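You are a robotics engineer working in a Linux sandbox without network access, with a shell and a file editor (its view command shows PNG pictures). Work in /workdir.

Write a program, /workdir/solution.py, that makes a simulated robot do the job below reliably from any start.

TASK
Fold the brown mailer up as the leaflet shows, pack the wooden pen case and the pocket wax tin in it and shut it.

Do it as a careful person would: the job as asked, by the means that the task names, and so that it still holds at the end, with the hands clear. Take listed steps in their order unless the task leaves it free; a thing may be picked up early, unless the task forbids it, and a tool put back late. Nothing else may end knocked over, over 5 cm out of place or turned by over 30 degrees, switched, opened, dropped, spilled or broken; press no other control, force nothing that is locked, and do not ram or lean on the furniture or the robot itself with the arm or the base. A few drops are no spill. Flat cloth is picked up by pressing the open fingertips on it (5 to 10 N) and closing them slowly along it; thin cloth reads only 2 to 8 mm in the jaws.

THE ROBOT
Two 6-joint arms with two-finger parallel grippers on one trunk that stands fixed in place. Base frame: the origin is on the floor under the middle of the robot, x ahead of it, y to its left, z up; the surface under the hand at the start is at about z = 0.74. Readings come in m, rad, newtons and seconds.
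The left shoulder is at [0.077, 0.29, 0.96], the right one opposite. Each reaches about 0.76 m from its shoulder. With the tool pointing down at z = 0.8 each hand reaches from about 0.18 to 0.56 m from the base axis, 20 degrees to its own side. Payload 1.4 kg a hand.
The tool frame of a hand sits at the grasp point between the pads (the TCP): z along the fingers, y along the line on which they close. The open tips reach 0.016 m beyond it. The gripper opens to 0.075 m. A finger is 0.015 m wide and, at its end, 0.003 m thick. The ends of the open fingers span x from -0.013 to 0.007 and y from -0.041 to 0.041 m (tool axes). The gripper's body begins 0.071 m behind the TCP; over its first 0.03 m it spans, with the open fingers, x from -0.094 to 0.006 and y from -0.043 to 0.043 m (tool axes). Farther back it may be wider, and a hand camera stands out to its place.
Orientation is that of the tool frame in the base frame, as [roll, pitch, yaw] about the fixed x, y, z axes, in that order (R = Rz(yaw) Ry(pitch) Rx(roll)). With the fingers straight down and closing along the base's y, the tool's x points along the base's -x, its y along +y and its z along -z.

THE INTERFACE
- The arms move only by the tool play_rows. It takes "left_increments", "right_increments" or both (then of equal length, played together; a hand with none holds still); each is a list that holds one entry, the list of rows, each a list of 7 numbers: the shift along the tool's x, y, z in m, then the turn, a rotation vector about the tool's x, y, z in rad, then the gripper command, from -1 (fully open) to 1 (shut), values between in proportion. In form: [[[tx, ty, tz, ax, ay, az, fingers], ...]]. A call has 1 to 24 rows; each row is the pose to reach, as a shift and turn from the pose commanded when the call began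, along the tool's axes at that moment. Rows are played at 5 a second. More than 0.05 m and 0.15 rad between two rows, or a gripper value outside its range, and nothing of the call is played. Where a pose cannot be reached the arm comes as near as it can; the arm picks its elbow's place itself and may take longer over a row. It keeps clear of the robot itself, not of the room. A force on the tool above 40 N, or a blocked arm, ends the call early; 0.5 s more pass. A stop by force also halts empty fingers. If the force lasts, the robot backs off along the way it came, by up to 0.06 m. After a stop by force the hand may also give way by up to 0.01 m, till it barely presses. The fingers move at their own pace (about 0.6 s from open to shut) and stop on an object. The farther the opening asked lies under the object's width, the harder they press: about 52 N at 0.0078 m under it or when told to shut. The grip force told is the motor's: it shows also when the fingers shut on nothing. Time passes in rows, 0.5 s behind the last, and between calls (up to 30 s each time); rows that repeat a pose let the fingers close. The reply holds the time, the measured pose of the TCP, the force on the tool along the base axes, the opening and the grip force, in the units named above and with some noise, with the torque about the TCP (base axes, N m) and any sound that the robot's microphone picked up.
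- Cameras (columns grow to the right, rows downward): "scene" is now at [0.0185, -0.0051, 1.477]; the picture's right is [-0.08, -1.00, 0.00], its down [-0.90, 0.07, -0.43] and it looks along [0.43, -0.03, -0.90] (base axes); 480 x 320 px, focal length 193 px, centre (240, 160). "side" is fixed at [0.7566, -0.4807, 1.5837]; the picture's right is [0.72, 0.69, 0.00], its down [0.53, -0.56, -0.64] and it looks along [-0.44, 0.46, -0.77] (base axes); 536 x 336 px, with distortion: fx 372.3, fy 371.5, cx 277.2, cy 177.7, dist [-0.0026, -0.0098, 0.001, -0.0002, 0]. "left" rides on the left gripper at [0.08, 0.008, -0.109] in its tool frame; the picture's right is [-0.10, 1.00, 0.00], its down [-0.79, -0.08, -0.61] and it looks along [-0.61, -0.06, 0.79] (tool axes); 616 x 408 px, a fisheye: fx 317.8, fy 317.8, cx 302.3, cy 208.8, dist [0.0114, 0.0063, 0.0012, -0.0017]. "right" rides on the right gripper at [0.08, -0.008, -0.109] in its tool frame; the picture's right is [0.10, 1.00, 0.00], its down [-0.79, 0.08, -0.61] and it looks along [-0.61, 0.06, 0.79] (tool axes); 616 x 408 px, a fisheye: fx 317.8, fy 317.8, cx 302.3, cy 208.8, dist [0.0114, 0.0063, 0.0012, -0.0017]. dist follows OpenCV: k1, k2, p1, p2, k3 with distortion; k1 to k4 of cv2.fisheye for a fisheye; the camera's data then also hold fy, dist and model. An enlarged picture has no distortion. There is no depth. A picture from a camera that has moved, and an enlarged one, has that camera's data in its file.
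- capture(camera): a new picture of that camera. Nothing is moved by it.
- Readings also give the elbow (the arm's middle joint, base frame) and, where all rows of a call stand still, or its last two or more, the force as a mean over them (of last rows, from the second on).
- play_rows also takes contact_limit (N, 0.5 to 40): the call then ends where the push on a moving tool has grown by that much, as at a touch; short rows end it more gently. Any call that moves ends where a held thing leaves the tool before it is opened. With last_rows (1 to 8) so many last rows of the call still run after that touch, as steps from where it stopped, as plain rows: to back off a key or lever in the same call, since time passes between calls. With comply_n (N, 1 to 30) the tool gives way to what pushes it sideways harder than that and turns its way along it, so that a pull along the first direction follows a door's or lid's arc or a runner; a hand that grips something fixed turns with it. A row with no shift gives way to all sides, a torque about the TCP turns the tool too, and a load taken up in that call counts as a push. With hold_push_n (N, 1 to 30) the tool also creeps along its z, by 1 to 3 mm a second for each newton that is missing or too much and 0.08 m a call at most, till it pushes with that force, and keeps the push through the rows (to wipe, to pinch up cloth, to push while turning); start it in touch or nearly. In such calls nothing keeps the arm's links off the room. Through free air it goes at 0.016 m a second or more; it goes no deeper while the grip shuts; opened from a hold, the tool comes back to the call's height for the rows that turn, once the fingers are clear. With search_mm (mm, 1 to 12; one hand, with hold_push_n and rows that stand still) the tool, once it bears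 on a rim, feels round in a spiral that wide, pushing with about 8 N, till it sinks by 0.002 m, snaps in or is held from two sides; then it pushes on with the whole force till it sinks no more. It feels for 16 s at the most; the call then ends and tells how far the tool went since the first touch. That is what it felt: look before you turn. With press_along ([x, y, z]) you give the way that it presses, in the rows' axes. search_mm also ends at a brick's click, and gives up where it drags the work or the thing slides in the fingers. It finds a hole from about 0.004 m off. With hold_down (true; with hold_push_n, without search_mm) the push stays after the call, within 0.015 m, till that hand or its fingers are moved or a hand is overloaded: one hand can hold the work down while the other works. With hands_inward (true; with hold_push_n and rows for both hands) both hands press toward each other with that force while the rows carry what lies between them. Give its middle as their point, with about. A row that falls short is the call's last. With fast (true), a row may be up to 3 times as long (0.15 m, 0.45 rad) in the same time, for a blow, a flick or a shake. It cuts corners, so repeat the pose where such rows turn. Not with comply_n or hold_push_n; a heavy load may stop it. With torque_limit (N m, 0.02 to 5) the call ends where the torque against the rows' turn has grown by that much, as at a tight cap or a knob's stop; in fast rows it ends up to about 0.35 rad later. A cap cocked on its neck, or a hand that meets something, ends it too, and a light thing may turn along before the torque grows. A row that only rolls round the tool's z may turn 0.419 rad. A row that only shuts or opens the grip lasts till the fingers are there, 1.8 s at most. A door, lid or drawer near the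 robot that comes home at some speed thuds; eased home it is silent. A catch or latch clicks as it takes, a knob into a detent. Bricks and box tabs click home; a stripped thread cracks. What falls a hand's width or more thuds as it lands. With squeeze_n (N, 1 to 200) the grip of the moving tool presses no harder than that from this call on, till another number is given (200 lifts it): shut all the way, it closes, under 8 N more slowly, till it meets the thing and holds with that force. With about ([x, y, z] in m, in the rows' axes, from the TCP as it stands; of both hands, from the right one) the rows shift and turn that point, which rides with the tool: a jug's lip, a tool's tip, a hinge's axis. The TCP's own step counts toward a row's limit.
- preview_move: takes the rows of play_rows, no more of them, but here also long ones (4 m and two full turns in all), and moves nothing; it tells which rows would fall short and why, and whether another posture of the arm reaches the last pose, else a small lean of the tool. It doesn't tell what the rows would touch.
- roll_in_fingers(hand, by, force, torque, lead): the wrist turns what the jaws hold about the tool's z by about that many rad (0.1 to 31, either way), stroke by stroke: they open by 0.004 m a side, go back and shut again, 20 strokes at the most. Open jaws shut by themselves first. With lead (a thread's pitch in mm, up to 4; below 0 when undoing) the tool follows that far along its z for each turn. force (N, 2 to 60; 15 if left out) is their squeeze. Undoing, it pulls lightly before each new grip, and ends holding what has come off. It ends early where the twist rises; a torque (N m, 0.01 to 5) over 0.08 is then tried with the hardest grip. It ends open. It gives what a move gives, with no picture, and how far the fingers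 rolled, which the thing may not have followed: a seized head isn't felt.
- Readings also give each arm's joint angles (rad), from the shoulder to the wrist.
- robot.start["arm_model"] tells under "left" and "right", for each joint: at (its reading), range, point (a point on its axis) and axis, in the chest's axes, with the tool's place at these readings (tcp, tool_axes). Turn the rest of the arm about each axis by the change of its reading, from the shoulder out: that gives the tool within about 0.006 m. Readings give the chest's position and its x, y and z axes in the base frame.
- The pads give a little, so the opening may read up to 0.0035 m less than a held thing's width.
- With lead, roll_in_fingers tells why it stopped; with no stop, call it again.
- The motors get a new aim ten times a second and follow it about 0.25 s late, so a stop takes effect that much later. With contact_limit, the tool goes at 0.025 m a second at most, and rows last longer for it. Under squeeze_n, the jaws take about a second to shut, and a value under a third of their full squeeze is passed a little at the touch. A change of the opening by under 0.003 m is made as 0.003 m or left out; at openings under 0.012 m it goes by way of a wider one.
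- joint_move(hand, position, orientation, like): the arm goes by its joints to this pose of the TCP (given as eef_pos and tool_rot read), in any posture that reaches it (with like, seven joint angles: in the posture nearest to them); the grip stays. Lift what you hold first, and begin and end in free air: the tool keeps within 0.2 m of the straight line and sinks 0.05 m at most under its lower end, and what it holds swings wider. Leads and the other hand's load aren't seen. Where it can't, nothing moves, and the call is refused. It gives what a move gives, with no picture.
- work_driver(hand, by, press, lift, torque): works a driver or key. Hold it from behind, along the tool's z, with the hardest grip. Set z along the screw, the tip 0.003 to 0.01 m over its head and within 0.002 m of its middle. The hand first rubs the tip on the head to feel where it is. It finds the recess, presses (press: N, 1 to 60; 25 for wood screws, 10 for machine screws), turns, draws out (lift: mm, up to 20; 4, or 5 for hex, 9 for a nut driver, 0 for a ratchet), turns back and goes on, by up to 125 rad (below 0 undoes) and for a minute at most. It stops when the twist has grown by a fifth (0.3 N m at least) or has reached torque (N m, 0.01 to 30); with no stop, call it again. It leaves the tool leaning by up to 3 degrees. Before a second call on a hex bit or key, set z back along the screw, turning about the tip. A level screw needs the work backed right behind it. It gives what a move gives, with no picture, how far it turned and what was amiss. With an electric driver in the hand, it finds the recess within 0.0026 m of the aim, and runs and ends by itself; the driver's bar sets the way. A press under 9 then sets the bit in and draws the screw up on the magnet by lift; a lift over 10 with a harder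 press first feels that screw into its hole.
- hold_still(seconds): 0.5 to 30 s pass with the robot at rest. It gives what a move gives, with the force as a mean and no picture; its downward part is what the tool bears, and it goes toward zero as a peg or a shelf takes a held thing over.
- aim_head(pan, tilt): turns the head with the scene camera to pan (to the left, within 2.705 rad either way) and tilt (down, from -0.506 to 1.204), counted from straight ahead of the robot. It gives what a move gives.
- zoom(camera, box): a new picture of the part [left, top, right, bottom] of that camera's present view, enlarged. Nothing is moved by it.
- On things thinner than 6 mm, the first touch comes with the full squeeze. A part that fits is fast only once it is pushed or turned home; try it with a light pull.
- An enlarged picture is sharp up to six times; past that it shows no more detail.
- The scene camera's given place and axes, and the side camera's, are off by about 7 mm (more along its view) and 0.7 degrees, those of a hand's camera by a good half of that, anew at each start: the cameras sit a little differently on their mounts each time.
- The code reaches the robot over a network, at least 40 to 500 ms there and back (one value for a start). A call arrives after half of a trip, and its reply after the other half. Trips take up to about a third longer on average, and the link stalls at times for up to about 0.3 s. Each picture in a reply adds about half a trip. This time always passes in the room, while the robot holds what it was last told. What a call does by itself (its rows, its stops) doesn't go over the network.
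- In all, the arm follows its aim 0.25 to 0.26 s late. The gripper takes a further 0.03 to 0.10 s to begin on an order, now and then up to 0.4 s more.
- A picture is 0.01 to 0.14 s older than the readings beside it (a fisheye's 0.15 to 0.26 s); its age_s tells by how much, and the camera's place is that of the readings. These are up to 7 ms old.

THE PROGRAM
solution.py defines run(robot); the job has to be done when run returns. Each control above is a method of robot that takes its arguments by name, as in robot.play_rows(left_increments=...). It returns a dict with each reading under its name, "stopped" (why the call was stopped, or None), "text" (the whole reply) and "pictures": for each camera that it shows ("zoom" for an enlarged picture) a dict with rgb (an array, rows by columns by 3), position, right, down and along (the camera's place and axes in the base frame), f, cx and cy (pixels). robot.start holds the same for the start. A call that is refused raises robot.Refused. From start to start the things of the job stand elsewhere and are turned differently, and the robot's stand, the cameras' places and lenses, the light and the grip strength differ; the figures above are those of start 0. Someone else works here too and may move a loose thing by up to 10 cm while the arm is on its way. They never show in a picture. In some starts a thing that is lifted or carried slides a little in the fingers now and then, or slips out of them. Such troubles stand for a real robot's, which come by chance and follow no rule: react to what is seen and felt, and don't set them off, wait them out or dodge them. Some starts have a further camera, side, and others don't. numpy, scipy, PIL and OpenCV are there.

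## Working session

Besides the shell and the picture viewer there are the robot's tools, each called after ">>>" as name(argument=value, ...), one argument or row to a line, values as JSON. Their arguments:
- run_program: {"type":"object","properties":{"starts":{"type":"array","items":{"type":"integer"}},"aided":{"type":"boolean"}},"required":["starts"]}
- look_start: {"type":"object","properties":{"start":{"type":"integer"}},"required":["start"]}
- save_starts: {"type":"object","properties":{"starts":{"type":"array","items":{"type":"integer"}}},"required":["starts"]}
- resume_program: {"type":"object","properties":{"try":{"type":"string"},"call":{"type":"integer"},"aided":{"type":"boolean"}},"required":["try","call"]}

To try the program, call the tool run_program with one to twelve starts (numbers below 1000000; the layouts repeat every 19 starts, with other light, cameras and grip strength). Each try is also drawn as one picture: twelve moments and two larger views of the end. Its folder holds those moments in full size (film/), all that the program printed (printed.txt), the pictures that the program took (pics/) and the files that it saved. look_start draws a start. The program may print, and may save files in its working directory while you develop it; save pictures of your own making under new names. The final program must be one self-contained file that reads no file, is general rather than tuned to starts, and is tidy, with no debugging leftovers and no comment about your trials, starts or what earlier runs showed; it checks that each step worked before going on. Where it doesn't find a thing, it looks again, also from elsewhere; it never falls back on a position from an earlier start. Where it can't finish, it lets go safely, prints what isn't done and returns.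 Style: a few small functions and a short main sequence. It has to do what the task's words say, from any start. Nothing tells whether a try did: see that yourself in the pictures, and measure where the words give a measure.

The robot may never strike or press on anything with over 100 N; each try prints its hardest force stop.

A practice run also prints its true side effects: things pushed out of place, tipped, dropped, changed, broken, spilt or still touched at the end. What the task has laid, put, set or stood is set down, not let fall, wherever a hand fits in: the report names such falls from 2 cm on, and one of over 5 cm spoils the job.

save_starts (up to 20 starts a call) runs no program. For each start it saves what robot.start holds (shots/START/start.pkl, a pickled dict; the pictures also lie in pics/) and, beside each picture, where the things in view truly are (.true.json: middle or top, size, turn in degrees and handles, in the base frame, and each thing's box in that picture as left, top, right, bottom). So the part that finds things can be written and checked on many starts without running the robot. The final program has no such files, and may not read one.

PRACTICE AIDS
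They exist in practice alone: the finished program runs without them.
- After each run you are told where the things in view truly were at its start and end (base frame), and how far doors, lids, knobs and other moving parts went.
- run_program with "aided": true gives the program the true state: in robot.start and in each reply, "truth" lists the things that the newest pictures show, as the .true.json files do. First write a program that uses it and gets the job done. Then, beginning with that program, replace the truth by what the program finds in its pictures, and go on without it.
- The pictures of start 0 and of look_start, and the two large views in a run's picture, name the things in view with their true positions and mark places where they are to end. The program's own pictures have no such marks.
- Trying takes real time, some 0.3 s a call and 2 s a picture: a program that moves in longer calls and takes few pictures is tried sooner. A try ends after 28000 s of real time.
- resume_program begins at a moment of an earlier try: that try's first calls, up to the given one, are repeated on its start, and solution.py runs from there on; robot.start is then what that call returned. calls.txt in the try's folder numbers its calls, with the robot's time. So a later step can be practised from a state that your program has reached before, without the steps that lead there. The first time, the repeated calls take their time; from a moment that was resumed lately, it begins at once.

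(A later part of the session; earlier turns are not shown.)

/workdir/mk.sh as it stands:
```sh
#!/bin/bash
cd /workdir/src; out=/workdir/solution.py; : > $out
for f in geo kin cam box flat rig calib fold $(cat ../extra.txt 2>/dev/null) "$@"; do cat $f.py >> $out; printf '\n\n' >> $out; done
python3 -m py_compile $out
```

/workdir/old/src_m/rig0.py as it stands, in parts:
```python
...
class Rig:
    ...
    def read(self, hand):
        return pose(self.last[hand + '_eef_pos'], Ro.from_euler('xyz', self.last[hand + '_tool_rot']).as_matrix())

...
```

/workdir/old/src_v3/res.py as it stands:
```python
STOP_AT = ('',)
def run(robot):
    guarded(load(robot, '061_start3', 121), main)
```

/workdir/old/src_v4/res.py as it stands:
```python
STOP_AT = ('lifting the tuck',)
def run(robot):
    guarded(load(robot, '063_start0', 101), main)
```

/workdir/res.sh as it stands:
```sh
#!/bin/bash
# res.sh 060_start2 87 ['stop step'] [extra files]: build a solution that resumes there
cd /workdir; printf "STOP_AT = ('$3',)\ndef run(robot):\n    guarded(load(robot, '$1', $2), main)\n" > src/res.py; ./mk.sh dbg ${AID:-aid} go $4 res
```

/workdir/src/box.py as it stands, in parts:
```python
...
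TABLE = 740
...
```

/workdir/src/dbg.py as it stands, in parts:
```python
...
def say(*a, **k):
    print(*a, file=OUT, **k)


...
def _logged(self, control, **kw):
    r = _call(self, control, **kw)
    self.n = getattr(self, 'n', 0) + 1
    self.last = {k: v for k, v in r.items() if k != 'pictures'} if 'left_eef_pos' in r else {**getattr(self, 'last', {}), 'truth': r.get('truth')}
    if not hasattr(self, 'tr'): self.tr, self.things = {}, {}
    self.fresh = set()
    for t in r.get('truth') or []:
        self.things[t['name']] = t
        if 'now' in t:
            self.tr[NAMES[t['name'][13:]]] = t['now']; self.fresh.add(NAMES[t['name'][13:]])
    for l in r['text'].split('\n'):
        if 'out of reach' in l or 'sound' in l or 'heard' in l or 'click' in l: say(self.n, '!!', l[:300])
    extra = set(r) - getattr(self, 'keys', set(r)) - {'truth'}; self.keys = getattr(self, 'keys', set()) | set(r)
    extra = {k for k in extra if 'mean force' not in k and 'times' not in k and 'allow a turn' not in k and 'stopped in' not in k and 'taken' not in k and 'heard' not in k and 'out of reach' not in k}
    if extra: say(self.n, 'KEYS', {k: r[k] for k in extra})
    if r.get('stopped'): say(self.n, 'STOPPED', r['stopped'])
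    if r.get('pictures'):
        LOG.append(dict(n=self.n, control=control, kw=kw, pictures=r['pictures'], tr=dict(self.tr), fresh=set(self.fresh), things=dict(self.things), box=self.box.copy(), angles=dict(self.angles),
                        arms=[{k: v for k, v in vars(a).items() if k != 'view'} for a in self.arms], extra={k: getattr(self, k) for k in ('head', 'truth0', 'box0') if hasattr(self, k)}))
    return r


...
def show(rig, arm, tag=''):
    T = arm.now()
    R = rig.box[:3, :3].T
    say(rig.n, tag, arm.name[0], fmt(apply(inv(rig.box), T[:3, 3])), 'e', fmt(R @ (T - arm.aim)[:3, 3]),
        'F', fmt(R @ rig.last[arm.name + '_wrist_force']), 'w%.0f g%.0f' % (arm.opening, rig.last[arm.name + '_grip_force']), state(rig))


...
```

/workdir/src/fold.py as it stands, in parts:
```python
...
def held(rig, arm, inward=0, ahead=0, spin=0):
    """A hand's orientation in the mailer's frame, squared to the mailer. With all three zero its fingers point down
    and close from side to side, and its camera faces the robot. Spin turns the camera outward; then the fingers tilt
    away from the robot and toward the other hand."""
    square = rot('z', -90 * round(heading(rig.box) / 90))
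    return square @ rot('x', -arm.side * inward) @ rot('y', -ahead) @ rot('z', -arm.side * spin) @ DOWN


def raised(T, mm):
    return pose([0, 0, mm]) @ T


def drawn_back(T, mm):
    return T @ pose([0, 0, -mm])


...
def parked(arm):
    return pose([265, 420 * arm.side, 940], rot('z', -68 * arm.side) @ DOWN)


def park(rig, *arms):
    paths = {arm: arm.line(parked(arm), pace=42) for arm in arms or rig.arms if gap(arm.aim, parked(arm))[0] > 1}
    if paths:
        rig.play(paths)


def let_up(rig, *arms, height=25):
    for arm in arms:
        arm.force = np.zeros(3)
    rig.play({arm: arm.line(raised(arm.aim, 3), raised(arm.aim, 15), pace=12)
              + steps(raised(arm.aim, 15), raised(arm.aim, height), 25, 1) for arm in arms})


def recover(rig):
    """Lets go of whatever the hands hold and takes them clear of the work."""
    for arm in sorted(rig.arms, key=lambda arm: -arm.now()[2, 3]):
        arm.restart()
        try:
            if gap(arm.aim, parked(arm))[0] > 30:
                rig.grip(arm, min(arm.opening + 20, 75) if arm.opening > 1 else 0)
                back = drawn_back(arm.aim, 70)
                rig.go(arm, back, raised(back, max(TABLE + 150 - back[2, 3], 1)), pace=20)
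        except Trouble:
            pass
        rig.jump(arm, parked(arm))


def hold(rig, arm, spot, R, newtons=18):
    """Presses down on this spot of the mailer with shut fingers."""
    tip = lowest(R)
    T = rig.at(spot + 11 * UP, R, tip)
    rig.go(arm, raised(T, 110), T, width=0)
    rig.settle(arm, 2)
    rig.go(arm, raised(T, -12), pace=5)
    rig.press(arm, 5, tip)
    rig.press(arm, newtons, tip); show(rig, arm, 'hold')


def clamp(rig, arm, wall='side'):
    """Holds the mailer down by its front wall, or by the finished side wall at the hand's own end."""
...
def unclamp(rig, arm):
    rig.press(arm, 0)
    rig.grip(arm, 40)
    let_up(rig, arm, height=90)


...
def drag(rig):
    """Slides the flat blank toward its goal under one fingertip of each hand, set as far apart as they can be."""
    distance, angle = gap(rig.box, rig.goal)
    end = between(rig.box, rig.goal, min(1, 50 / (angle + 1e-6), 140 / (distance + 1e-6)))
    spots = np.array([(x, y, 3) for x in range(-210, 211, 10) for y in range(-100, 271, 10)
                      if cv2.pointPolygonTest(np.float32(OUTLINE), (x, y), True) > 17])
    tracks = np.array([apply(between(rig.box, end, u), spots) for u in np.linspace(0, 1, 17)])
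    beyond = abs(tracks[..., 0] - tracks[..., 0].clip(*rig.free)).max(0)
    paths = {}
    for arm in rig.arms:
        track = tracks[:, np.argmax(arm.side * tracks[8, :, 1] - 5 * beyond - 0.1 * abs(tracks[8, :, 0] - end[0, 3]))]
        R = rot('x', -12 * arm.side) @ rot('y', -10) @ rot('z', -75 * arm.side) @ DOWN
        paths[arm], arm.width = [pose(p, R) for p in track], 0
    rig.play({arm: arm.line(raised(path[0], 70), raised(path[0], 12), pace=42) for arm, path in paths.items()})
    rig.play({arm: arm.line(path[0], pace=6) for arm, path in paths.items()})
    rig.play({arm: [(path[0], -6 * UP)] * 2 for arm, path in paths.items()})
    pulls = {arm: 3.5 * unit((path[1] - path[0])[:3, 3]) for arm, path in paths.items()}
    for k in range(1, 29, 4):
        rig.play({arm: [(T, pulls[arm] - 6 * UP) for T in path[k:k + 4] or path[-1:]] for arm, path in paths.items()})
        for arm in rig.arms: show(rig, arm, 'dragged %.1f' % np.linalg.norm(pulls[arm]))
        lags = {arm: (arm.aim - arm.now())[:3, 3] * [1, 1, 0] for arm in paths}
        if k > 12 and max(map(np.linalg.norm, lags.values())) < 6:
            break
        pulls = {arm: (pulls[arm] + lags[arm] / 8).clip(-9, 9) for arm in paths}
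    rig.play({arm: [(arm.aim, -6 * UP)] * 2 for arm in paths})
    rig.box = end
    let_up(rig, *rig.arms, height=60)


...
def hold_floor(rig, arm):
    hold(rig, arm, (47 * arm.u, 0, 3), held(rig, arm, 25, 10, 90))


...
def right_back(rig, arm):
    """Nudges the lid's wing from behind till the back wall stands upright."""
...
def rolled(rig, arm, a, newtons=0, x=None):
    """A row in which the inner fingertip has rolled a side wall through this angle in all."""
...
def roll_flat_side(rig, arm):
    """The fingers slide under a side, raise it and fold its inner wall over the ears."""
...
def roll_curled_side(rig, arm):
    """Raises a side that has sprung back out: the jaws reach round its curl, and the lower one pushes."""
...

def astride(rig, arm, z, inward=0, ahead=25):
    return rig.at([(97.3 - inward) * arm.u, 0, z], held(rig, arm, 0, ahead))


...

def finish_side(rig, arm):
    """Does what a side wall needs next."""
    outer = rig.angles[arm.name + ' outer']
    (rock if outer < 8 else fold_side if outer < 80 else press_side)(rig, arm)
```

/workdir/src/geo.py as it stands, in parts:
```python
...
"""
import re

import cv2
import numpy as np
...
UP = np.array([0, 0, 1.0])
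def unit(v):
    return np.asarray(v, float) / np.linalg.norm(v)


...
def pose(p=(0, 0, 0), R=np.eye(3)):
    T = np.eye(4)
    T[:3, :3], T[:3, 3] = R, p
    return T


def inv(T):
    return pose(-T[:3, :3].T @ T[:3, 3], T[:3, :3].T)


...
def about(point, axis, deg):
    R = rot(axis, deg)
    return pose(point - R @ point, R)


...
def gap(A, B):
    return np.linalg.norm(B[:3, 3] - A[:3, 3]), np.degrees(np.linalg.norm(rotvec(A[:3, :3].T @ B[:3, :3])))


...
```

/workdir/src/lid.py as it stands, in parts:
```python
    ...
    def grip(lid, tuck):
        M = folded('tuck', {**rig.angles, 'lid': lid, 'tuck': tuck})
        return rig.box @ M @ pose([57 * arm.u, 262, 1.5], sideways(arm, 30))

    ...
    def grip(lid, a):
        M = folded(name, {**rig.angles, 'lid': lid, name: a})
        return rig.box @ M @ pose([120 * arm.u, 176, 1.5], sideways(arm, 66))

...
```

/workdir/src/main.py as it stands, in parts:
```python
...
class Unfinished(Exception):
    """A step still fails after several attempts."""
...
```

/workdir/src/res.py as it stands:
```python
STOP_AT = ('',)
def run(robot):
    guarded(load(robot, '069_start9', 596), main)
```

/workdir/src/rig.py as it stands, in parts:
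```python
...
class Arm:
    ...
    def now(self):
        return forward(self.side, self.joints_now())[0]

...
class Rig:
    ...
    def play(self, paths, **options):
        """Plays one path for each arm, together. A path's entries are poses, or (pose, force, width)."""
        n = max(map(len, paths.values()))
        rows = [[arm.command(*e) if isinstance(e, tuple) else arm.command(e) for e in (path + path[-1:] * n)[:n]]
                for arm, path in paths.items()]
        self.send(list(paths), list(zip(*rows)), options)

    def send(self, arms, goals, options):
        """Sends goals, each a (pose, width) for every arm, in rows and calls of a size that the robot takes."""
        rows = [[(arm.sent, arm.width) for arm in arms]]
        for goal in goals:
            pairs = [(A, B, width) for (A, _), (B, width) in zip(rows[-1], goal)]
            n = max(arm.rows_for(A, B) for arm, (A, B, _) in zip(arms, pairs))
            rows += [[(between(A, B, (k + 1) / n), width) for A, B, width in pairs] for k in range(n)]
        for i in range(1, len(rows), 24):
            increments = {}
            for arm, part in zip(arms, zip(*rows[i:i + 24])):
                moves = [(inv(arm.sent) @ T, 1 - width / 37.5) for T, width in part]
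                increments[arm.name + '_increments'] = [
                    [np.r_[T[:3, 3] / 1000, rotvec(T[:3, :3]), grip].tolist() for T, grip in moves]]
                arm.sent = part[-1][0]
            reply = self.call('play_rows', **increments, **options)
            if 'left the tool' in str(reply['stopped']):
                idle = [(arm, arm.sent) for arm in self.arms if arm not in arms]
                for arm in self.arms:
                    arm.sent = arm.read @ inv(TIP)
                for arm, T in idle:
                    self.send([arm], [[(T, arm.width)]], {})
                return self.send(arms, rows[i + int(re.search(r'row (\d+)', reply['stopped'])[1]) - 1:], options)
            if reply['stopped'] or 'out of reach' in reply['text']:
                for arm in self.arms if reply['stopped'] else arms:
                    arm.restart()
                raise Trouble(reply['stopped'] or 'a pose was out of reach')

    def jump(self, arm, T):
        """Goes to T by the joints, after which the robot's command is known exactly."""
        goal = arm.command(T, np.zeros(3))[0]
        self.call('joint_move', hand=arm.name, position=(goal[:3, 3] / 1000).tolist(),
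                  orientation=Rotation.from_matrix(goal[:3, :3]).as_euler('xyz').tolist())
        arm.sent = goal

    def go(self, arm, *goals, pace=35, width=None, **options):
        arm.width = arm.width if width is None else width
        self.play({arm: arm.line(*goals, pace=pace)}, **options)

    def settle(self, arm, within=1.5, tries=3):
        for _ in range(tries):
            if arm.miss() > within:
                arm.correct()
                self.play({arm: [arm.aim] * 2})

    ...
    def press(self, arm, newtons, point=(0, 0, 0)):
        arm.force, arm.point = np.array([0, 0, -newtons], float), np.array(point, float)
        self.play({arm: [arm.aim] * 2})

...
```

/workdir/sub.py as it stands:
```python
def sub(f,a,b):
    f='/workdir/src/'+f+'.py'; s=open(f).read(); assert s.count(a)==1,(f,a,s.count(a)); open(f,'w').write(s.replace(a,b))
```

```bash
cd /workdir; cat src/e13.py; for s in 1 7 10; do grep -A22 -E 'down l|down r' runs/077_start$s/out.txt | grep -E ' (down|low|pinched|press|wiggle|eased|away|topped) [lr] .*(li|lt|ri|rt)=|heard' | head -16 | cut -c1-130; echo; done
```

```text
def seat(rig, arm):
    arm.force = np.zeros(3)
    rig.go(arm, astride(rig, arm, 9), width=18)
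    rig.grip(arm, 0, 45); show(rig, arm, 'pinched')
    def wiggle(z, a):
        return rig.at([97.3 * arm.u, 0, z], held(rig, arm, 0, 25 + a))
    for z, w in ((22, 7), (45, 7), (22, 5)):
        if rig.clicks < 2:
            rig.grip(arm, 14)
            rig.go(arm, astride(rig, arm, z), pace=8)
            rig.grip(arm, w); show(rig, arm, 'light z%d w%.1f' % (z, w))
            for newtons in (12, 20, 26):
                if rig.clicks < 2:
                    rig.press(arm, newtons); show(rig, arm, 'press')
            for k in range(2):
                if rig.clicks < 2:
                    rig.go(arm, wiggle(z - 2 * k, -10), wiggle(z - 2 * k - 2, 6), pace=10); show(rig, arm, 'wiggle')
            rig.press(arm, 8)
            rig.press(arm, 0)
    raise Unfinished('probe')
368 down l -87,0,11 e 0,-1,-4 F 1,1,4 w35 g1 li=67 lt=88 back=84 box-1,+0,+0
369 low l -88,-1,10 e -1,-1,-8 F 3,3,-3 w31 g1 li=70 box-1,+0,+0
374 pinched l -100,-3,10 e -2,-3,-9 F 4,4,0 w9 g13 li=112 lt=68 box-1,+0,+0
376 press l -103,-7,4 e -5,-7,-15 F 0,0,22 w9 g15 li=102 lt=78 box-1,+0,+0
397 !! heard: click, click
430 down r 89,2,13 e 1,1,-3 F -1,0,4 w35 g1 ri=55 box+3,-1,-1
431 low r 89,-1,12 e 2,-1,-6 F -3,4,-2 w31 g1 ri=59 box+3,-1,-1
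435 pinched r 99,0,13 e 2,0,-6 F -3,4,1 w9 g12 ri=108 rt=72 box+2,-1,-1
436 press r 100,-3,11 e 3,-3,-8 F 1,0,13 w9 g13 ri=105 rt=75 box+2,-1,-1
437 !! heard: click, click
437 press r 101,-4,7 e 4,-4,-12 F 1,-1,22 w9 g18 ri=100 rt=81 box+2,-1,-1

391 down l -87,0,9 e 1,-1,-7 F 2,0,5 w34 g1 li=65 lt=90 back=84 box+0,+0,-0
392 low l -87,-2,9 e 0,-2,-9 F 3,5,-4 w31 g1 li=69 box+0,+0,-0
397 pinched l -101,-5,10 e -3,-5,-9 F 3,4,0 w9 g32 li=111 lt=69 back=83 box-2,-1,-0
400 wiggle l -102,-7,5 e -5,-7,-13 F -2,-5,20 w9 g34 li=109 lt=71 lid=-10 box-2,-1,-0
404 eased l -101,-4,7 e -4,-4,-9 F 0,-2,-3 w9 g33 li=108 lt=72 box-3,-1,-0
421 !! heard: click, click
422 topped l -95,1,127 e 0,5,4 F 0,-1,-2 w0 g37 li=92 back=87 box+0,+0,-0
455 down r 87,2,12 e -1,1,-3 F -2,1,4 w36 g1 ri=54 box+1,+2,+1
456 low r 87,-4,12 e 0,-4,-6 F -3,3,-3 w33 g0 ri=59 box+0,+2,+1
460 pinched r 98,-3,12 e 1,-3,-7 F -4,4,-1 w9 g33 ri=110 rt=70 box+0,+2,+1
463 wiggle r 98,-6,5 e 1,-6,-13 F 1,-5,20 w9 g34 ri=108 rt=73 box+0,+2,+1
464 wiggle r 99,-5,3 e 1,-5,-14 F 1,-4,18 w9 g33 ri=106 rt=74 box+0,+2,+1
470 away r 105,4,136 e -4,4,4 F -1,1,-3 w75 g0 ri=102 rt=77 box+0,+2,+1
484 !! heard: click, click

382 down l -85,2,12 e 3,1,-4 F 1,0,4 w36 g1 li=63 lt=91 box+0,+0,+0
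383 low l -86,-4,9 e 1,-4,-9 F 2,4,-3 w32 g0 li=67 lo=89 box+0,+0,+0
388 pinched l -99,-5,10 e -2,-5,-9 F 3,3,0 w9 g35 li=111 lt=69 box-1,+0,+0
391 wiggle l -101,-7,5 e -3,-7,-13 F -1,-6,21 w9 g36 li=109 lt=71 box-1,+0,+0
393 wiggle l -101,-7,4 e -3,-7,-12 F -1,-7,22 w9 g35 li=108 lt=73 box-1,+0,+0
410 !! heard: click, click
449 down r 87,1,11 e -1,0,-4 F -2,1,4 w36 g2 ri=54 box+1,+4,+2
450 low r 87,-2,12 e 0,-2,-6 F -3,5,0 w32 g1 ri=60 rt=98 ro=89 box+1,+4,+2
454 pinched r 100,-6,11 e 2,-6,-8 F -2,3,0 w9 g38 ri=111 rt=69 box+1,+4,+2
457 wiggle r 101,-8,4 e 3,-8,-14 F 2,-4,20 w9 g22 ri=108 rt=72 front=87 box+1,+4,+2
458 wiggle r 100,-8,4 e 3,-8,-13 F 2,-5,21 w9 g23 ri=107 rt=74 box+1,+4,+2
459 wiggle r 100,-8,4 e 3,-8,-12 F 2,-6,20 w9 g24 ri=105 rt=75 box+1,+4,+2
464 away r 107,6,137 e -2,6,5 F -1,0,-2 w75 g0 ri=102 rt=77 box+1,+4,+2
477 !! heard: click, click
```

```bash
cd /workdir; cat > src/e14.py <<'EOF'
def seat(rig, arm, z):
    def tilted(a, z):
        edge = np.array([102 * arm.u, 0, 62])
        return rig.box @ about(edge, 'y', -a * arm.u) @ inv(rig.box) @ astride(rig, arm, z)
    rig.go(arm, astride(rig, arm, z + 3), width=18)
    rig.grip(arm, 7); show(rig, arm, 'pinched')
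    rig.press(arm, 14); show(rig, arm, 'press')
    for a in (5, 10, 15, 20, 25):
        rig.go(arm, tilted(a, z + 3), pace=8); show(rig, arm, 'tilt %d' % a)
        say('   true tilt', '%.0f' % np.degrees(np.arcsin((inv(rig.box) @ arm.now())[0, 2] * arm.u)))
        if rig.clicks >= 2: break
    for a in (10, 0):
        rig.go(arm, tilted(a, z + 3), pace=8); show(rig, arm, 'tilt %d' % a)
    rig.press(arm, 3); show(rig, arm, 'eased')
    rig.grip(arm, 20)
    rig.play({arm: [(astride(rig, arm, z + 3 * u, -12 * u), 0 * UP, 20 + 55 * u) for u in np.linspace(0, 1, 8)]})
    let_up(rig, arm, height=110); show(rig, arm, 'away')
    raise Unfinished('probe')
EOF
./res.sh 077_start3 349 '' e14
```

```text
(no output)
```

>>> resume_program(
  try="runs/077_start3",
  call=349,
  aided=true,
)

```text
start 3: the program ran to its end; ended at 968 s after 164 calls; force stops 0; side effects: order box left side is still touched; order box left inner is still touched; picture: runs/078_start3/film.png
truly, at the start (base frame, m): brown mailer middle [0.28, 0.019, 0.741], turned -116.0 degrees; wooden pen case middle [0.442, -0.284, 0.749], turned 14.0 degrees; brown mailer inside top [0.284, 0.017, 0.743], turned -116.0 degrees; pocket wax tin middle [0.26, 0.337, 0.749], turned -70.0 degrees; brown mailer left inner wall middle [0.366, 0.198, 0.741], turned to 0.0 degrees (shut 90.0, open 0.0); brown mailer left wall top middle [0.352, 0.168, 0.741], turned to 0.0 degrees (shut 90.0, open 0.0); brown mailer right back ear middle [0.304, -0.129, 0.741], turned to 0.0 degrees (shut 90.0, open 0.0); brown mailer left outer wall middle [0.337, 0.138, 0.741], turned to -0.0 degrees (shut 90.0, open 0.0); brown mailer right lid wing middle [0.389, -0.158, 0.741], turned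 to 0.0 degrees (shut 90.0, open 0.0); brown mailer left front ear middle [0.255, 0.168, 0.741], turned to -0.0 degrees (shut 90.0, open 0.0); brown mailer back wall middle [0.359, -0.019, 0.741], turned to -0.0 degrees (shut 90.0, open 0.0); brown mailer right outer wall middle [0.223, -0.099, 0.741], turned to -0.0 degrees (shut 90.0, open 0.0); brown mailer right wall top middle [0.208, -0.13, 0.741], turned to 0.0 degrees (shut 90.0, open 0.0); brown mailer left back ear middle [0.411, 0.092, 0.741], turned to 0.0 degrees (shut 90.0, open 0.0); brown mailer lid middle [0.437, -0.057, 0.741], turned to -0.0 degrees (shut 90.0, open 0.0); brown mailer right inner wall middle [0.193, -0.16, 0.741], turned to 0.0 degrees (shut 90.0, open 0.0)
truly, at the end (base frame, m): brown mailer middle [0.393, 0.013, 0.741], turned -88.0 degrees; wooden pen case middle [0.43, -0.43, 0.749], turned 2.0 degrees; brown mailer inside top [0.397, 0.013, 0.743], turned -88.0 degrees; pocket wax tin middle [0.415, 0.447, 0.749], turned -163.0 degrees; brown mailer left front ear middle [0.358, 0.11, 0.771], turned to 89.6 degrees (shut 90.0, open 0.0); brown mailer left inner wall middle [0.391, 0.107, 0.773], turned to 92.3 degrees (shut 90.0, open 0.0); brown mailer left outer wall middle [0.391, 0.114, 0.772], turned to 89.9 degrees (shut 90.0, open 0.0); brown mailer left wall top middle [0.391, 0.11, 0.803], turned to 88.2 degrees (shut 90.0, open 0.0); brown mailer left back ear middle [0.423, 0.111, 0.771], turned to 89.6 degrees (shut 90.0, open 0.0); brown mailer right lid wing middle [0.465, -0.097, 0.858], turned to 0.0 degrees (shut 90.0, open 0.0); brown mailer right wall top middle [0.396, -0.085, 0.803], turned to 80.2 degrees (shut 90.0, open 0.0); brown mailer front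 wall middle [0.335, 0.011, 0.772], turned to 89.2 degrees (shut 90.0, open 0.0); brown mailer right inner wall middle [0.396, -0.081, 0.774], turned to 99.0 degrees (shut 90.0, open 0.0); brown mailer right outer wall middle [0.396, -0.088, 0.772], turned to 89.6 degrees (shut 90.0, open 0.0); brown mailer right front ear middle [0.363, -0.086, 0.771], turned to 89.5 degrees (shut 90.0, open 0.0); brown mailer left lid wing middle [0.459, 0.127, 0.858], turned to -1.3 degrees (shut 90.0, open 0.0)
truly, parts that move: brown mailer left inner wall turns from 90 (shut) to 0 (open) degrees: 0 at the start, 0 to 111.4 on the way, 92.3 at the end; brown mailer left wall top turns from 90 (shut) to 0 (open) degrees: 0 at the start, -0.1 to 89.3 on the way, 88.2 at the end; brown mailer right back ear turns from 90 (shut) to 0 (open) degrees: 0 at the start, -17.1 to 151.5 on the way, 89.5 at the end; brown mailer left outer wall turns from 90 (shut) to 0 (open) degrees: -0 at the start, -0 to 90.5 on the way, 89.9 at the end; brown mailer right lid wing turns from 90 (shut) to 0 (open) degrees: 0 at the start, 0 to 0 on the way, 0 at the end; brown mailer left front ear turns from 90 (shut) to 0 (open) degrees: -0 at the start, -27.9 to 150.7 on the way, 89.6 at the end; brown mailer back wall turns from 90 (shut) to 0 (open) degrees: -0 at the start, -0 to 142.2 on the way, 88.9 at the end; brown mailer right outer wall turns from 90 (shut) to 0 (open) degrees: -0 at the start, -0 to 90.4 on the way, 89.6 at the end
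```

```bash
cd /workdir; d=$(ls -d runs/* | sort -V | tail -1); echo $d; cut -c1-140 $d/out.txt | tail -32
```

```text
runs/078_start3
## the right side wall call 442 t=832
446 tipped r 71,-61,57 e 9,-3,-9 F -3,5,-3 w2 g50 rfe=73 box+42,-4,-0 tilt3
452 rocked r 35,-49,159 e 5,9,1 F 0,0,-2 w40 g0  box-11,+6,-0
458 LOOK  box-11,+6,-0
## the right side wall call 458 t=861
462 tipped r 73,-49,65 e 10,9,-1 F 0,4,5 w2 g50 rbe=79 ro=33 rfe=80 front=87 box+35,+10,+1 tilt33
468 rocked r 29,-52,159 e -1,5,1 F 0,1,-3 w40 g0 ro=13 front=90 box-2,+5,-0
474 LOOK  box-2,+5,-0
## moving call 474 t=890
477 gripped l -24,-61,33 e 6,-3,-2 F 1,1,3 w2 g30  box-0,-2,+1
480 carried l -6,-77,36 e 2,0,1 F -3,-1,3 w2 g31  box+20,-19,-1 tilt1
488 LOOK  box-3,+1,-0
## the right side wall call 488 t=915
493 clamp l -97,-21,33 e 0,-1,-2 F 0,1,8 w9 g33  box-1,+0,-0
498 under r 195,-2,5 e 0,-3,-1 F 3,4,-4 w0 g37 ro=15 box-1,+0,-0
500 over r 95,-3,53 e -2,-4,-7 F 2,-1,5 w56 g0 rbe=90 ro=90 rt=100 ri=14 rfe=90 box-1,+0,-0
501 down r 85,2,14 e -2,1,-2 F -1,0,5 w36 g1 ri=53 box-1,+0,-0
502 low r 86,0,14 e -1,0,-4 F -2,4,-1 w31 g1 ri=58 box-1,+0,-0
504 pinched r 97,1,16 e 0,1,-6 F -3,2,-3 w9 g19 rt=72 ri=108 box-1,+0,-0
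505 press r 98,-1,12 e 1,-1,-10 F -1,1,13 w9 g19  box-1,+0,-0
506 tilt 5 r 97,-2,13 e -4,-2,-9 F 5,-4,12 w9 g21 rt=76 ri=105 box-1,+0,-0
   true tilt 3
507 !! heard: click, click
507 tilt 10 r 98,-3,12 e -6,-3,-10 F 11,-6,11 w11 g32 rt=80 ri=100 box-1,+0,-0
   true tilt 6
508 tilt 10 r 98,-3,12 e -6,-3,-10 F 10,-6,12 w11 g31  box-1,+0,-0
509 tilt 0 r 98,0,13 e 1,0,-9 F -4,4,7 w9 g20  box-1,+0,-0
510 eased r 99,2,15 e 1,2,-7 F 0,-2,-4 w9 g20  box-1,+0,-0
513 away r 104,4,134 e -5,4,2 F 0,-1,-3 w75 g0 ri=99 box-1,+0,+1
UNFINISHED probe
rbe~90 back~89 ro=90 rt=80 lid~-9 ri=99 rfe=90 tuck~19 front=89 lbe=90 li=92 lfe=90 lt=88 lo=90 box-1,+0,+1
STATE end call 513
```

```bash
cd /workdir; cut -c1-140 runs/078_start3/out.txt | head -60 | grep -v LOOK
```

```text
pen case 417,-440,740 in box 454,17,0 90
tin 420,436,740 in box -422,33,0 -75
## the left side wall call 357 t=678
364 hold r 43,-1,2 e 2,-1,-3 F 2,-2,24 w0 g38  box+0,+0,-0
368 upright l -126,64,127 e -1,0,-1 F -3,7,-2 w0 g37 back=92 lid=-7 lw=6 box-1,+0,-0
374 under l -194,-3,6 e 0,-4,0 F -3,3,-4 w0 g38 back=82 lw~1 lo=17 box-1,+0,-0
376 over l -94,-4,51 e 2,-5,-9 F -1,1,5 w57 g0 lbe=90 li=54 lfe=90 lt=70 lo=90 box-1,+0,-0
377 down l -86,0,10 e 2,-1,-6 F 2,-1,4 w36 g1 back=84 li=71 lt=84 lo=88 box-1,+0,-0
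378 low l -86,-3,10 e 1,-3,-8 F 2,4,-4 w32 g1 li=74 box-1,+0,-0
380 STOPPED stopped in row 1 (left hand): the held thing left the tool; the commanded pose is now the measured one
383 pinched l -101,-7,12 e -4,-7,-10 F 3,4,0 w9 g12 li=111 lt=69 lo=90 box-4,-4,-0
384 press l -102,-11,8 e -5,-11,-14 F -1,0,12 w9 g12  box-4,-5,+1
385 tilt 5 l -101,-11,9 e 0,-11,-13 F -4,-2,9 w10 g15 li=109 lt=72 box-4,-5,+1
   true tilt 4
386 tilt 10 l -103,-11,9 e 2,-11,-13 F -10,-7,11 w12 g32 li=106 lt=75 box-4,-5,-0
   true tilt 7
387 tilt 15 l -103,-10,9 e 5,-10,-13 F -13,-7,12 w14 g40 li=101 lt=79 box-4,-4,-0 tilt1
   true tilt 9
388 !! left hand out of reach, approached as far as the arm can: row 2 (row 2: the arm would meet the other arm; short by 0.002 m and 0.07 r
TROUBLE a pose was out of reach
390 !! left hand out of reach, approached as far as the arm can: row 1 (row 1: the arm would meet the other arm; short by 0.022 m and 0.035 
## moving call 397 t=754
400 gripped l -27,-56,32 e 3,1,-3 F -2,0,2 w2 g30 rbe=69 front=89 box+1,+1,-1
404 carried l 298,40,36 e 2,2,1 F 1,1,3 w2 g31  box+318,+100,+4
## the left side wall call 412 t=783
419 !! heard: click, click
419 hold l -94,-6,61 e 1,-2,-2 F 0,-2,26 w0 g34 back=88 li=91 lt=89 box+0,+0,-0
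420 topped l -95,3,128 e 0,7,5 F 0,0,-2 w0 g34  box+0,+0,-0
## the right side wall call 426 t=804
430 tipped r 70,-51,68 e 7,6,2 F -1,1,4 w2 g50 back=86 ro=20 rt=6 rfe=71 front=86 box+34,+7,+1 tilt27
436 rocked r 37,-48,158 e 7,10,0 F 1,-1,-3 w40 g0 rbe=70 back=88 ro=6 rt~1 front=90 box-7,+6,+1
## the right side wall call 442 t=832
446 tipped r 71,-61,57 e 9,-3,-9 F -3,5,-3 w2 g50 rfe=73 box+42,-4,-0 tilt3
452 rocked r 35,-49,159 e 5,9,1 F 0,0,-2 w40 g0  box-11,+6,-0
## the right side wall call 458 t=861
462 tipped r 73,-49,65 e 10,9,-1 F 0,4,5 w2 g50 rbe=79 ro=33 rfe=80 front=87 box+35,+10,+1 tilt33
468 rocked r 29,-52,159 e -1,5,1 F 0,1,-3 w40 g0 ro=13 front=90 box-2,+5,-0
## moving call 474 t=890
477 gripped l -24,-61,33 e 6,-3,-2 F 1,1,3 w2 g30  box-0,-2,+1
480 carried l -6,-77,36 e 2,0,1 F -3,-1,3 w2 g31  box+20,-19,-1 tilt1
## the right side wall call 488 t=915
493 clamp l -97,-21,33 e 0,-1,-2 F 0,1,8 w9 g33  box-1,+0,-0
498 under r 195,-2,5 e 0,-3,-1 F 3,4,-4 w0 g37 ro=15 box-1,+0,-0
500 over r 95,-3,53 e -2,-4,-7 F 2,-1,5 w56 g0 rbe=90 ro=90 rt=100 ri=14 rfe=90 box-1,+0,-0
501 down r 85,2,14 e -2,1,-2 F -1,0,5 w36 g1 ri=53 box-1,+0,-0
502 low r 86,0,14 e -1,0,-4 F -2,4,-1 w31 g1 ri=58 box-1,+0,-0
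504 pinched r 97,1,16 e 0,1,-6 F -3,2,-3 w9 g19 rt=72 ri=108 box-1,+0,-0
505 press r 98,-1,12 e 1,-1,-10 F -1,1,13 w9 g19  box-1,+0,-0
506 tilt 5 r 97,-2,13 e -4,-2,-9 F 5,-4,12 w9 g21 rt=76 ri=105 box-1,+0,-0
   true tilt 3
507 !! heard: click, click
```

```bash
cd /workdir; grep -n -B4 -A2 '!! .*out of reach' runs/077_start1/out.txt runs/077_start10/out.txt runs/077_start7/out.txt runs/077_start4/out.txt | sed 's/runs.077_//; s/.out.txt.[0-9]*./ /; s/out of reach, approached as far as the arm can//' | cut -c1-230 | head -90
```

```text
start1 377 wiggle l -101,-5,5 e -4,-5,-13 F -1,-3,20 w9 g15  box-1,+0,+0
start1 378 wiggle l -102,-5,5 e -4,-5,-12 F -2,-4,21 w9 g15  box-1,+0,+0
start1 379 wiggle l -101,-4,5 e -4,-4,-11 F -2,-4,22 w9 g15  box-1,+0,+0
start1 381 eased l -100,-1,7 e -3,-1,-9 F 0,-1,-6 w9 g14  box-1,+0,+0
start1 382 !! left hand : row 1 (row 1: the arm can't take that pose from this posture; short by 0.0 m and 0.052 rad)
start1 TROUBLE a pose was out of reach
start1 391 LOOK  box-1,+0,+0
--
start1 554 clamp r 96,-20,33 e -1,0,-2 F 0,2,8 w9 g28  box-1,+0,+0
start1 557 pinched l -59,79,198 e -2,-3,-5 F -3,-3,-1 w3 g24 tuck=39 box-1,+2,-1
start1 561 folded l -57,116,149 e 0,2,6 F -1,0,6 w2 g23 back=86 lid=-42 tuck=119 box-2,+2,-1
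start1 563 back l -59,79,190 e -2,3,2 F -1,1,0 w2 g23 back=90 lid=-19 tuck=66 box-1,+3,-2
start1 568 !! right hand : row 1 (row 1: the arm can't take that pose from this posture; short by 0.0 m and 0.052 rad)
start1 TROUBLE a pose was out of reach
start1 575 LOOK  box-2,+3,-1
--
start1 594 before l -124,83,113 e 0,1,0 F -5,8,-2 w62 g0  box+0,+4,+1
start1 595 swept l -57,67,115 e -4,-1,2 F -3,-5,3 w26 g0 lw=152 box+0,+4,+1
start1 596 pinched l -55,67,115 e -3,-1,2 F -2,-6,3 w7 g28 lid=-10 lw=172 box+0,+4,+1
start1 598 out l -102,67,118 e 0,0,1 F 4,-7,1 w62 g0 lid=-20 lw=101 box+0,+4,+1
start1 601 !! right hand : row 1 (row 1: the arm can't take that pose from this posture; short by 0.0 m and 0.07 rad)
start1 TROUBLE a pose was out of reach
start1 610 LOOK  box-1,+4,+1
--
start10 271 LOOK front=86 box-3,+3,-0
start10 ## moving call 271 t=523
start10 274 gripped r 25,-56,34 e -5,1,-1 F 1,-2,3 w2 g29 front=90 box-1,+2,+1
start10 277 carried r -8,-56,36 e -1,2,1 F 2,-7,3 w2 g29  box-9,+9,-23 tilt1
start10 278 !! right hand : row 1 (row 1: the arm can't take that pose from this posture; short by 0.0 m and 0.052 rad)
start10 TROUBLE a pose was out of reach
start10 285 LOOK front~86 back~77 box-10,+9,-23
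--
start10 391 wiggle l -101,-7,5 e -3,-7,-13 F -1,-6,21 w9 g36 li=109 lt=71 box-1,+0,+0
start10 392 wiggle l -101,-7,4 e -3,-7,-13 F -1,-6,20 w9 g36  box-1,+0,+0
start10 393 wiggle l -101,-7,4 e -3,-7,-12 F -1,-7,22 w9 g35 li=108 lt=73 box-1,+0,+0
start10 395 eased l -100,-4,6 e -2,-4,-10 F -1,0,-5 w9 g35  box-1,+0,+0
start10 396 !! left hand : row 1 (row 1: the arm can't take that pose from this posture; short by 0.0 m and 0.052 rad)
start10 TROUBLE a pose was out of reach
start10 405 LOOK li=106 box-1,+0,+0
--
start7 680 LOOK  box+0,+0,-0
start7 ## the right wing call 680 t=1209
start7 685 clamp l -46,-58,35 e -1,-1,-3 F 2,4,14 w3 g27  box+0,+1,-0
start7 689 pinched r 117,69,117 e -3,-11,1 F 2,-2,5 w2 g32 rw=10 box-1,+3,+1
start7 690 !! right hand : row 20 (row 20: the arm would meet the other arm; short by 0.003 m and 0.052 rad)
start7 TROUBLE a pose was out of reach
start7 699 LOOK rw=46 lid~-19 box-5,-11,+4
--
start4 pen case 417,-440,740 in box 302,283,0 -61
start4 77 LOOK  box+0,+0,-0
start4 tin 223,143,740 in box -107,-175,0 -120
start4 ## setting the tin aside call 77 t=131
start4 78 !! left hand : row 14 (row 14: the arm would meet the robot's body; short by 0.005 m and 0.0 rad)
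start4 TROUBLE a pose was out of reach
start4 86 LOOK  box+0,+0,-0
start4 tin 223,143,740 in box -107,-175,0 -120
start4 ## setting the tin aside call 86 t=145
start4 87 !! left hand : row 14 (row 14: the arm would meet the robot's body; short by 0.006 m and 0.0 rad)
start4 TROUBLE a pose was out of reach
start4 95 LOOK  box+0,+0,-0
start4 tin 223,143,740 in box -107,-175,0 -120
start4 ## setting the tin aside call 95 t=157
start4 96 !! left hand : row 14 (row 14: the arm would meet the robot's body; short by 0.006 m and 0.0 rad)
start4 TROUBLE a pose was out of reach
start4 104 LOOK  box+0,+0,-0
start4 tin 223,143,740 in box -107,-175,0 -120
start4 ## setting the tin aside call 104 t=168
start4 105 !! left hand : row 14 (row 14: the arm would meet the robot's body; short by 0.007 m and 0.0 rad)
start4 TROUBLE a pose was out of reach
start4 113 LOOK  box+0,+0,-0
```

```bash
cd /workdir; ls runs/077_start1 | head -20; grep -n -E '^ *(38[0-3]|56[6-9]|60[0-2])\b' runs/077_start1/calls.txt | cut -c1-260
```

```text
calls.txt
film
film.png
log.pkl
out.txt
pics
printed.txt
solution.py
state_110.pkl
state_127.pkl
state_148.pkl
state_166.pkl
state_197.pkl
state_219.pkl
state_246.pkl
state_260.pkl
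state_272.pkl
state_303.pkl
state_335.pkl
state_350.pkl
380:380 714.3 s play_rows
381:381 715.3 s play_rows
382:382 716.8 s play_rows
383:383 717.7 s play_rows
566:566 1009.8 s play_rows
567:567 1011.1 s play_rows
568:568 1012.6 s play_rows
569:569 1013.5 s joint_move
600:600 1083.8 s play_rows
601:601 1085.3 s play_rows
602:602 1086.6 s play_rows
```

```bash
cd /workdir
python3 - <<'EOF'
from sub import sub
s=open('src/fold.py').read()
a=s.index("    rig.play({arm: [(path[0], -6 * UP)] * 2 for arm, path in paths.items()})")
b=s.index("    rig.box = end\n")
s=s[:a]+'''    rig.play({arm: [(path[0], -7 * UP)] * 2 for arm, path in paths.items()})
    pulls = {arm: 2.5 * unit((path[1] - path[0])[:3, 3]) - 7 * UP for arm, path in paths.items()}
    leads = {arm: np.zeros(3) for arm in paths}
    for k in range(1, 29, 2):
        rig.play({arm: [(pose(leads[arm]) @ T, pulls[arm]) for T in path[k:k + 2] or path[-1:]] for arm, path in paths.items()})
        for arm in rig.arms: show(rig, arm, 'dragged %.0f' % np.linalg.norm(leads[arm]))
        lags = {arm: (path[min(k + 1, 16)] - arm.now())[:3, 3] * [1, 1, 0] for arm, path in paths.items()}
        if k > 14 and max(map(np.linalg.norm, lags.values())) < 6:
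            break
        leads = {arm: (leads[arm] + lags[arm] / 2).clip(-45, 45) for arm in paths}
    rig.play({arm: [(pose(-leads[arm]) @ arm.aim, -3 * UP)] * 2 for arm in paths})
'''+s[b:]
a=s.index("def astride(")
b=s.index("def finish_side")
s=s[:a]+'''def astride(rig, arm, z, inward=0, roll=0):
    """The hand's pose with a finger on each face of a side wall; roll tips it inward about the wall's top."""
    T = pose([(97.3 - inward) * arm.u, 0, z], held(rig, arm, 0, 25))
    return rig.box @ about(np.array([102 * arm.u, 0, 62]), 'y', -roll * arm.u) @ T


def pinch_side(rig, arm):
    rig.go(arm, astride(rig, arm, 21), width=18)
    rig.grip(arm, 7); show(rig, arm, 'pinched')
    if arm.opening > 11.5:
        rig.grip(arm, 0, 45); show(rig, arm, 'pinched')


def seat(rig, arm):
    """Tips the jaws on a pinched wall, so that the inner one draws the tabs down into their slots."""
    inward = np.sign(arm.aim[:3, 1] @ rig.box[:3, 0]) * -arm.u
    rig.press(arm, 15); show(rig, arm, 'press')
    for roll in (4, 8, 11, 14, 17, 20):
        if rig.clicks < 2:
            arm.point = np.array([0, 3.5 * roll * inward, 0])
            rig.go(arm, astride(rig, arm, 21, 0, roll), pace=8); show(rig, arm, 'roll %d' % roll)
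    arm.point = np.zeros(3)
    rig.go(arm, astride(rig, arm, 21), pace=12); show(rig, arm, 'upright')
    rig.press(arm, 3); show(rig, arm, 'eased')
    rig.grip(arm, 20)
    rig.play({arm: [(astride(rig, arm, 21 + 3 * u, -12 * u), 0 * UP, 20 + 55 * u) for u in np.linspace(0, 1, 8)]})
    let_up(rig, arm, height=110); show(rig, arm, 'away')


def fold_side(rig, arm):
    other, angles = rig.other(arm), rig.angles
    second = other.name in rig.latched
    clamp(rig, other) if second else hold_floor(rig, other)
    if not second and angles['back'] < 85:
        right_back(rig, arm)
    rig.clicks = 0
    curled = angles[arm.name + ' top'] + angles[arm.name + ' inner'] > 60
    roll_curled_side(rig, arm) if curled else roll_flat_side(rig, arm); show(rig, arm, 'over')
    angles.update({arm.name + ' outer': 90, arm.name + ' top': 80, arm.name + ' inner': 100})
    rig.play({arm: [rolled(rig, arm, a, np.interp(a, [195, 235], [6, 4])) for a in np.linspace(205 if curled else 194, 245, 14)]}); show(rig, arm, 'down')
    rig.go(arm, astride(rig, arm, 18, 10), width=32); show(rig, arm, 'low')
    if not second:
        rig.press(other, 9, other.point)
    pinch_side(rig, arm)
    unclamp(rig, other) if second else let_up(rig, other, height=110)
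    park(rig, other)
    seat(rig, arm)


def press_side(rig, arm):
    """Presses a side wall's top down flat; tabs that haven't clicked yet do so now."""
    hold(rig, arm, (96 * arm.u, -4, 64), held(rig, arm, 0, 8, 90), 22)
    if rig.clicks < 2:
        rig.press(arm, 28, arm.point)
    let_up(rig, arm, height=60); show(rig, arm, 'topped')
    if rig.clicks < 2:
        rig.go(arm, astride(rig, arm, 110), astride(rig, arm, 70), width=35)
        rig.settle(arm, 2)
        rig.go(arm, astride(rig, arm, 26), pace=15)
        pinch_side(rig, arm)
        seat(rig, arm)
    else:
        rig.latched.add(arm.name)


'''+s[b:]
a=s.index("def recover(")
b=s.index("def hold(")
s=s[:a]+'''def recover(rig):
    """Lets go of whatever the hands hold and takes them clear of the work."""
    def withdraw(arm):
        back = drawn_back(arm.aim, 70)
        rig.go(arm, back, raised(back, max(TABLE + 150 - back[2, 3], 1)), pace=20)

    for arm in sorted(rig.arms, key=lambda arm: arm.width > 0 or arm.opening > 1):
        if gap(arm.aim, parked(arm))[0] > 30:
            for move in (lambda arm: rig.press(arm, 0), lambda arm: rig.grip(arm, min(arm.opening + 30, 75) * (arm.opening > 1)), withdraw):
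                with suppress(Trouble):
                    move(arm)
        rig.jump(arm, parked(arm))


'''+s[b:]
open('src/fold.py','w').write(s)
sub('geo','import re\n','import re\nfrom contextlib import suppress\n')
sub('rig','''            if reply['stopped'] or 'out of reach' in reply['text']:
''','''            short = np.array(re.findall(r'short by ([\\d.]+) m and ([\\d.]+) rad', reply['text']), float).reshape(-1, 2)
            if reply['stopped'] or (short > [0.008, 0.09]).any():
''')
sub('dbg',"say(self.n, '!!', l[:300])","say(self.n, '!!', l[:400])")
EOF
./res.sh 077_start0 96 'lifting the tuck'
```

```text
(no output)
```

>>> resume_program(
  try="runs/077_start0",
  call=96,
  aided=true,
)

```text
start 0: the program ran to its end; ended at 202 s after 72 calls; force stops 0; side effects: none; picture: runs/079_start0/film.png
truly, at the start (base frame, m): brown mailer middle [0.368, -0.059, 0.741], turned 118.0 degrees; wooden pen case middle [0.342, -0.305, 0.749], turned 48.0 degrees; brown mailer inside top [0.365, -0.061, 0.743], turned 118.0 degrees; pocket wax tin middle [0.373, 0.333, 0.749], turned -54.0 degrees; brown mailer right inner wall middle [0.274, 0.116, 0.741], turned to 0.0 degrees (shut 90.0, open 0.0); brown mailer right wall top middle [0.289, 0.087, 0.741], turned to 0.0 degrees (shut 90.0, open 0.0); brown mailer back wall middle [0.291, -0.101, 0.741], turned to -0.0 degrees (shut 90.0, open 0.0); brown mailer right outer wall middle [0.306, 0.057, 0.741], turned to -0.0 degrees (shut 90.0, open 0.0); brown mailer right front ear middle [0.386, 0.091, 0.741], turned to -0.0 degrees (shut 90.0, open 0.0); brown mailer left back ear middle [0.351, -0.208, 0.741], turned to 0.0 degrees (shut 90.0, open 0.0); brown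 mailer lid middle [0.215, -0.142, 0.741], turned to -0.0 degrees (shut 90.0, open 0.0); brown mailer left lid wing middle [0.268, -0.241, 0.741], turned to 0.0 degrees (shut 90.0, open 0.0); brown mailer right back ear middle [0.233, 0.008, 0.741], turned to 0.0 degrees (shut 90.0, open 0.0); brown mailer left outer wall middle [0.431, -0.174, 0.741], turned to -0.0 degrees (shut 90.0, open 0.0); brown mailer left wall top middle [0.447, -0.204, 0.741], turned to 0.0 degrees (shut 90.0, open 0.0); brown mailer right lid wing middle [0.161, -0.044, 0.741], turned to 0.0 degrees (shut 90.0, open 0.0)
truly, at the end (base frame, m): brown mailer middle [0.369, 0.064, 0.742], turned 175.0 degrees; wooden pen case middle [0.424, -0.442, 0.749], turned 0.0 degrees; brown mailer inside top [0.369, 0.06, 0.743], turned 175.0 degrees; pocket wax tin middle [0.434, 0.435, 0.749], turned -2.0 degrees; brown mailer tuck flap middle [0.348, -0.192, 0.741], turned to 0.0 degrees (shut 90.0, open 0.0); brown mailer right front ear middle [0.253, 0.16, 0.742], turned to 0.0 degrees (shut 90.0, open 0.0); brown mailer front wall middle [0.376, 0.152, 0.742], turned to -0.0 degrees (shut 90.0, open 0.0); brown mailer right lid wing middle [0.243, -0.101, 0.742], turned to 0.0 degrees (shut 90.0, open 0.0); brown mailer lid middle [0.355, -0.11, 0.741], turned to 0.0 degrees (shut 90.0, open 0.0); brown mailer right outer wall middle [0.238, 0.075, 0.742], turned to 0.0 degrees (shut 90.0, open 0.0); brown mailer right wall top middle [0.204, 0.078, 0.742], turned to 0.0 degrees (shut 90.0, open 0.0); brown mailer right inner wall middle [0.171, 0.08, 0.742], turned to 0.0 degrees (shut 90.0, open 0.0); brown mailer left front ear middle [0.498, 0.141, 0.742], turned to 0.1 degrees (shut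 90.0, open 0.0); brown mailer left lid wing middle [0.466, -0.12, 0.742], turned to 0.0 degrees (shut 90.0, open 0.0)
truly, parts that move: brown mailer right inner wall turns from 90 (shut) to 0 (open) degrees: 0 at the start, 0 to 0 on the way, 0 at the end; brown mailer right wall top turns from 90 (shut) to 0 (open) degrees: 0 at the start, 0 to 0 on the way, 0 at the end; brown mailer back wall turns from 90 (shut) to 0 (open) degrees: -0 at the start, -0 to -0 on the way, 0 at the end; brown mailer right outer wall turns from 90 (shut) to 0 (open) degrees: -0 at the start, -0 to -0 on the way, 0 at the end; brown mailer right front ear turns from 90 (shut) to 0 (open) degrees: -0 at the start, -0 to -0 on the way, 0 at the end; brown mailer left back ear turns from 90 (shut) to 0 (open) degrees: 0 at the start, 0 to 0 on the way, 0 at the end; brown mailer lid turns from 90 (shut) to 0 (open) degrees: -0 at the start, -0 to -0 on the way, 0 at the end; brown mailer left lid wing turns from 90 (shut) to 0 (open) degrees: 0 at the start, 0 to 0 on the way, 0 at the end
```

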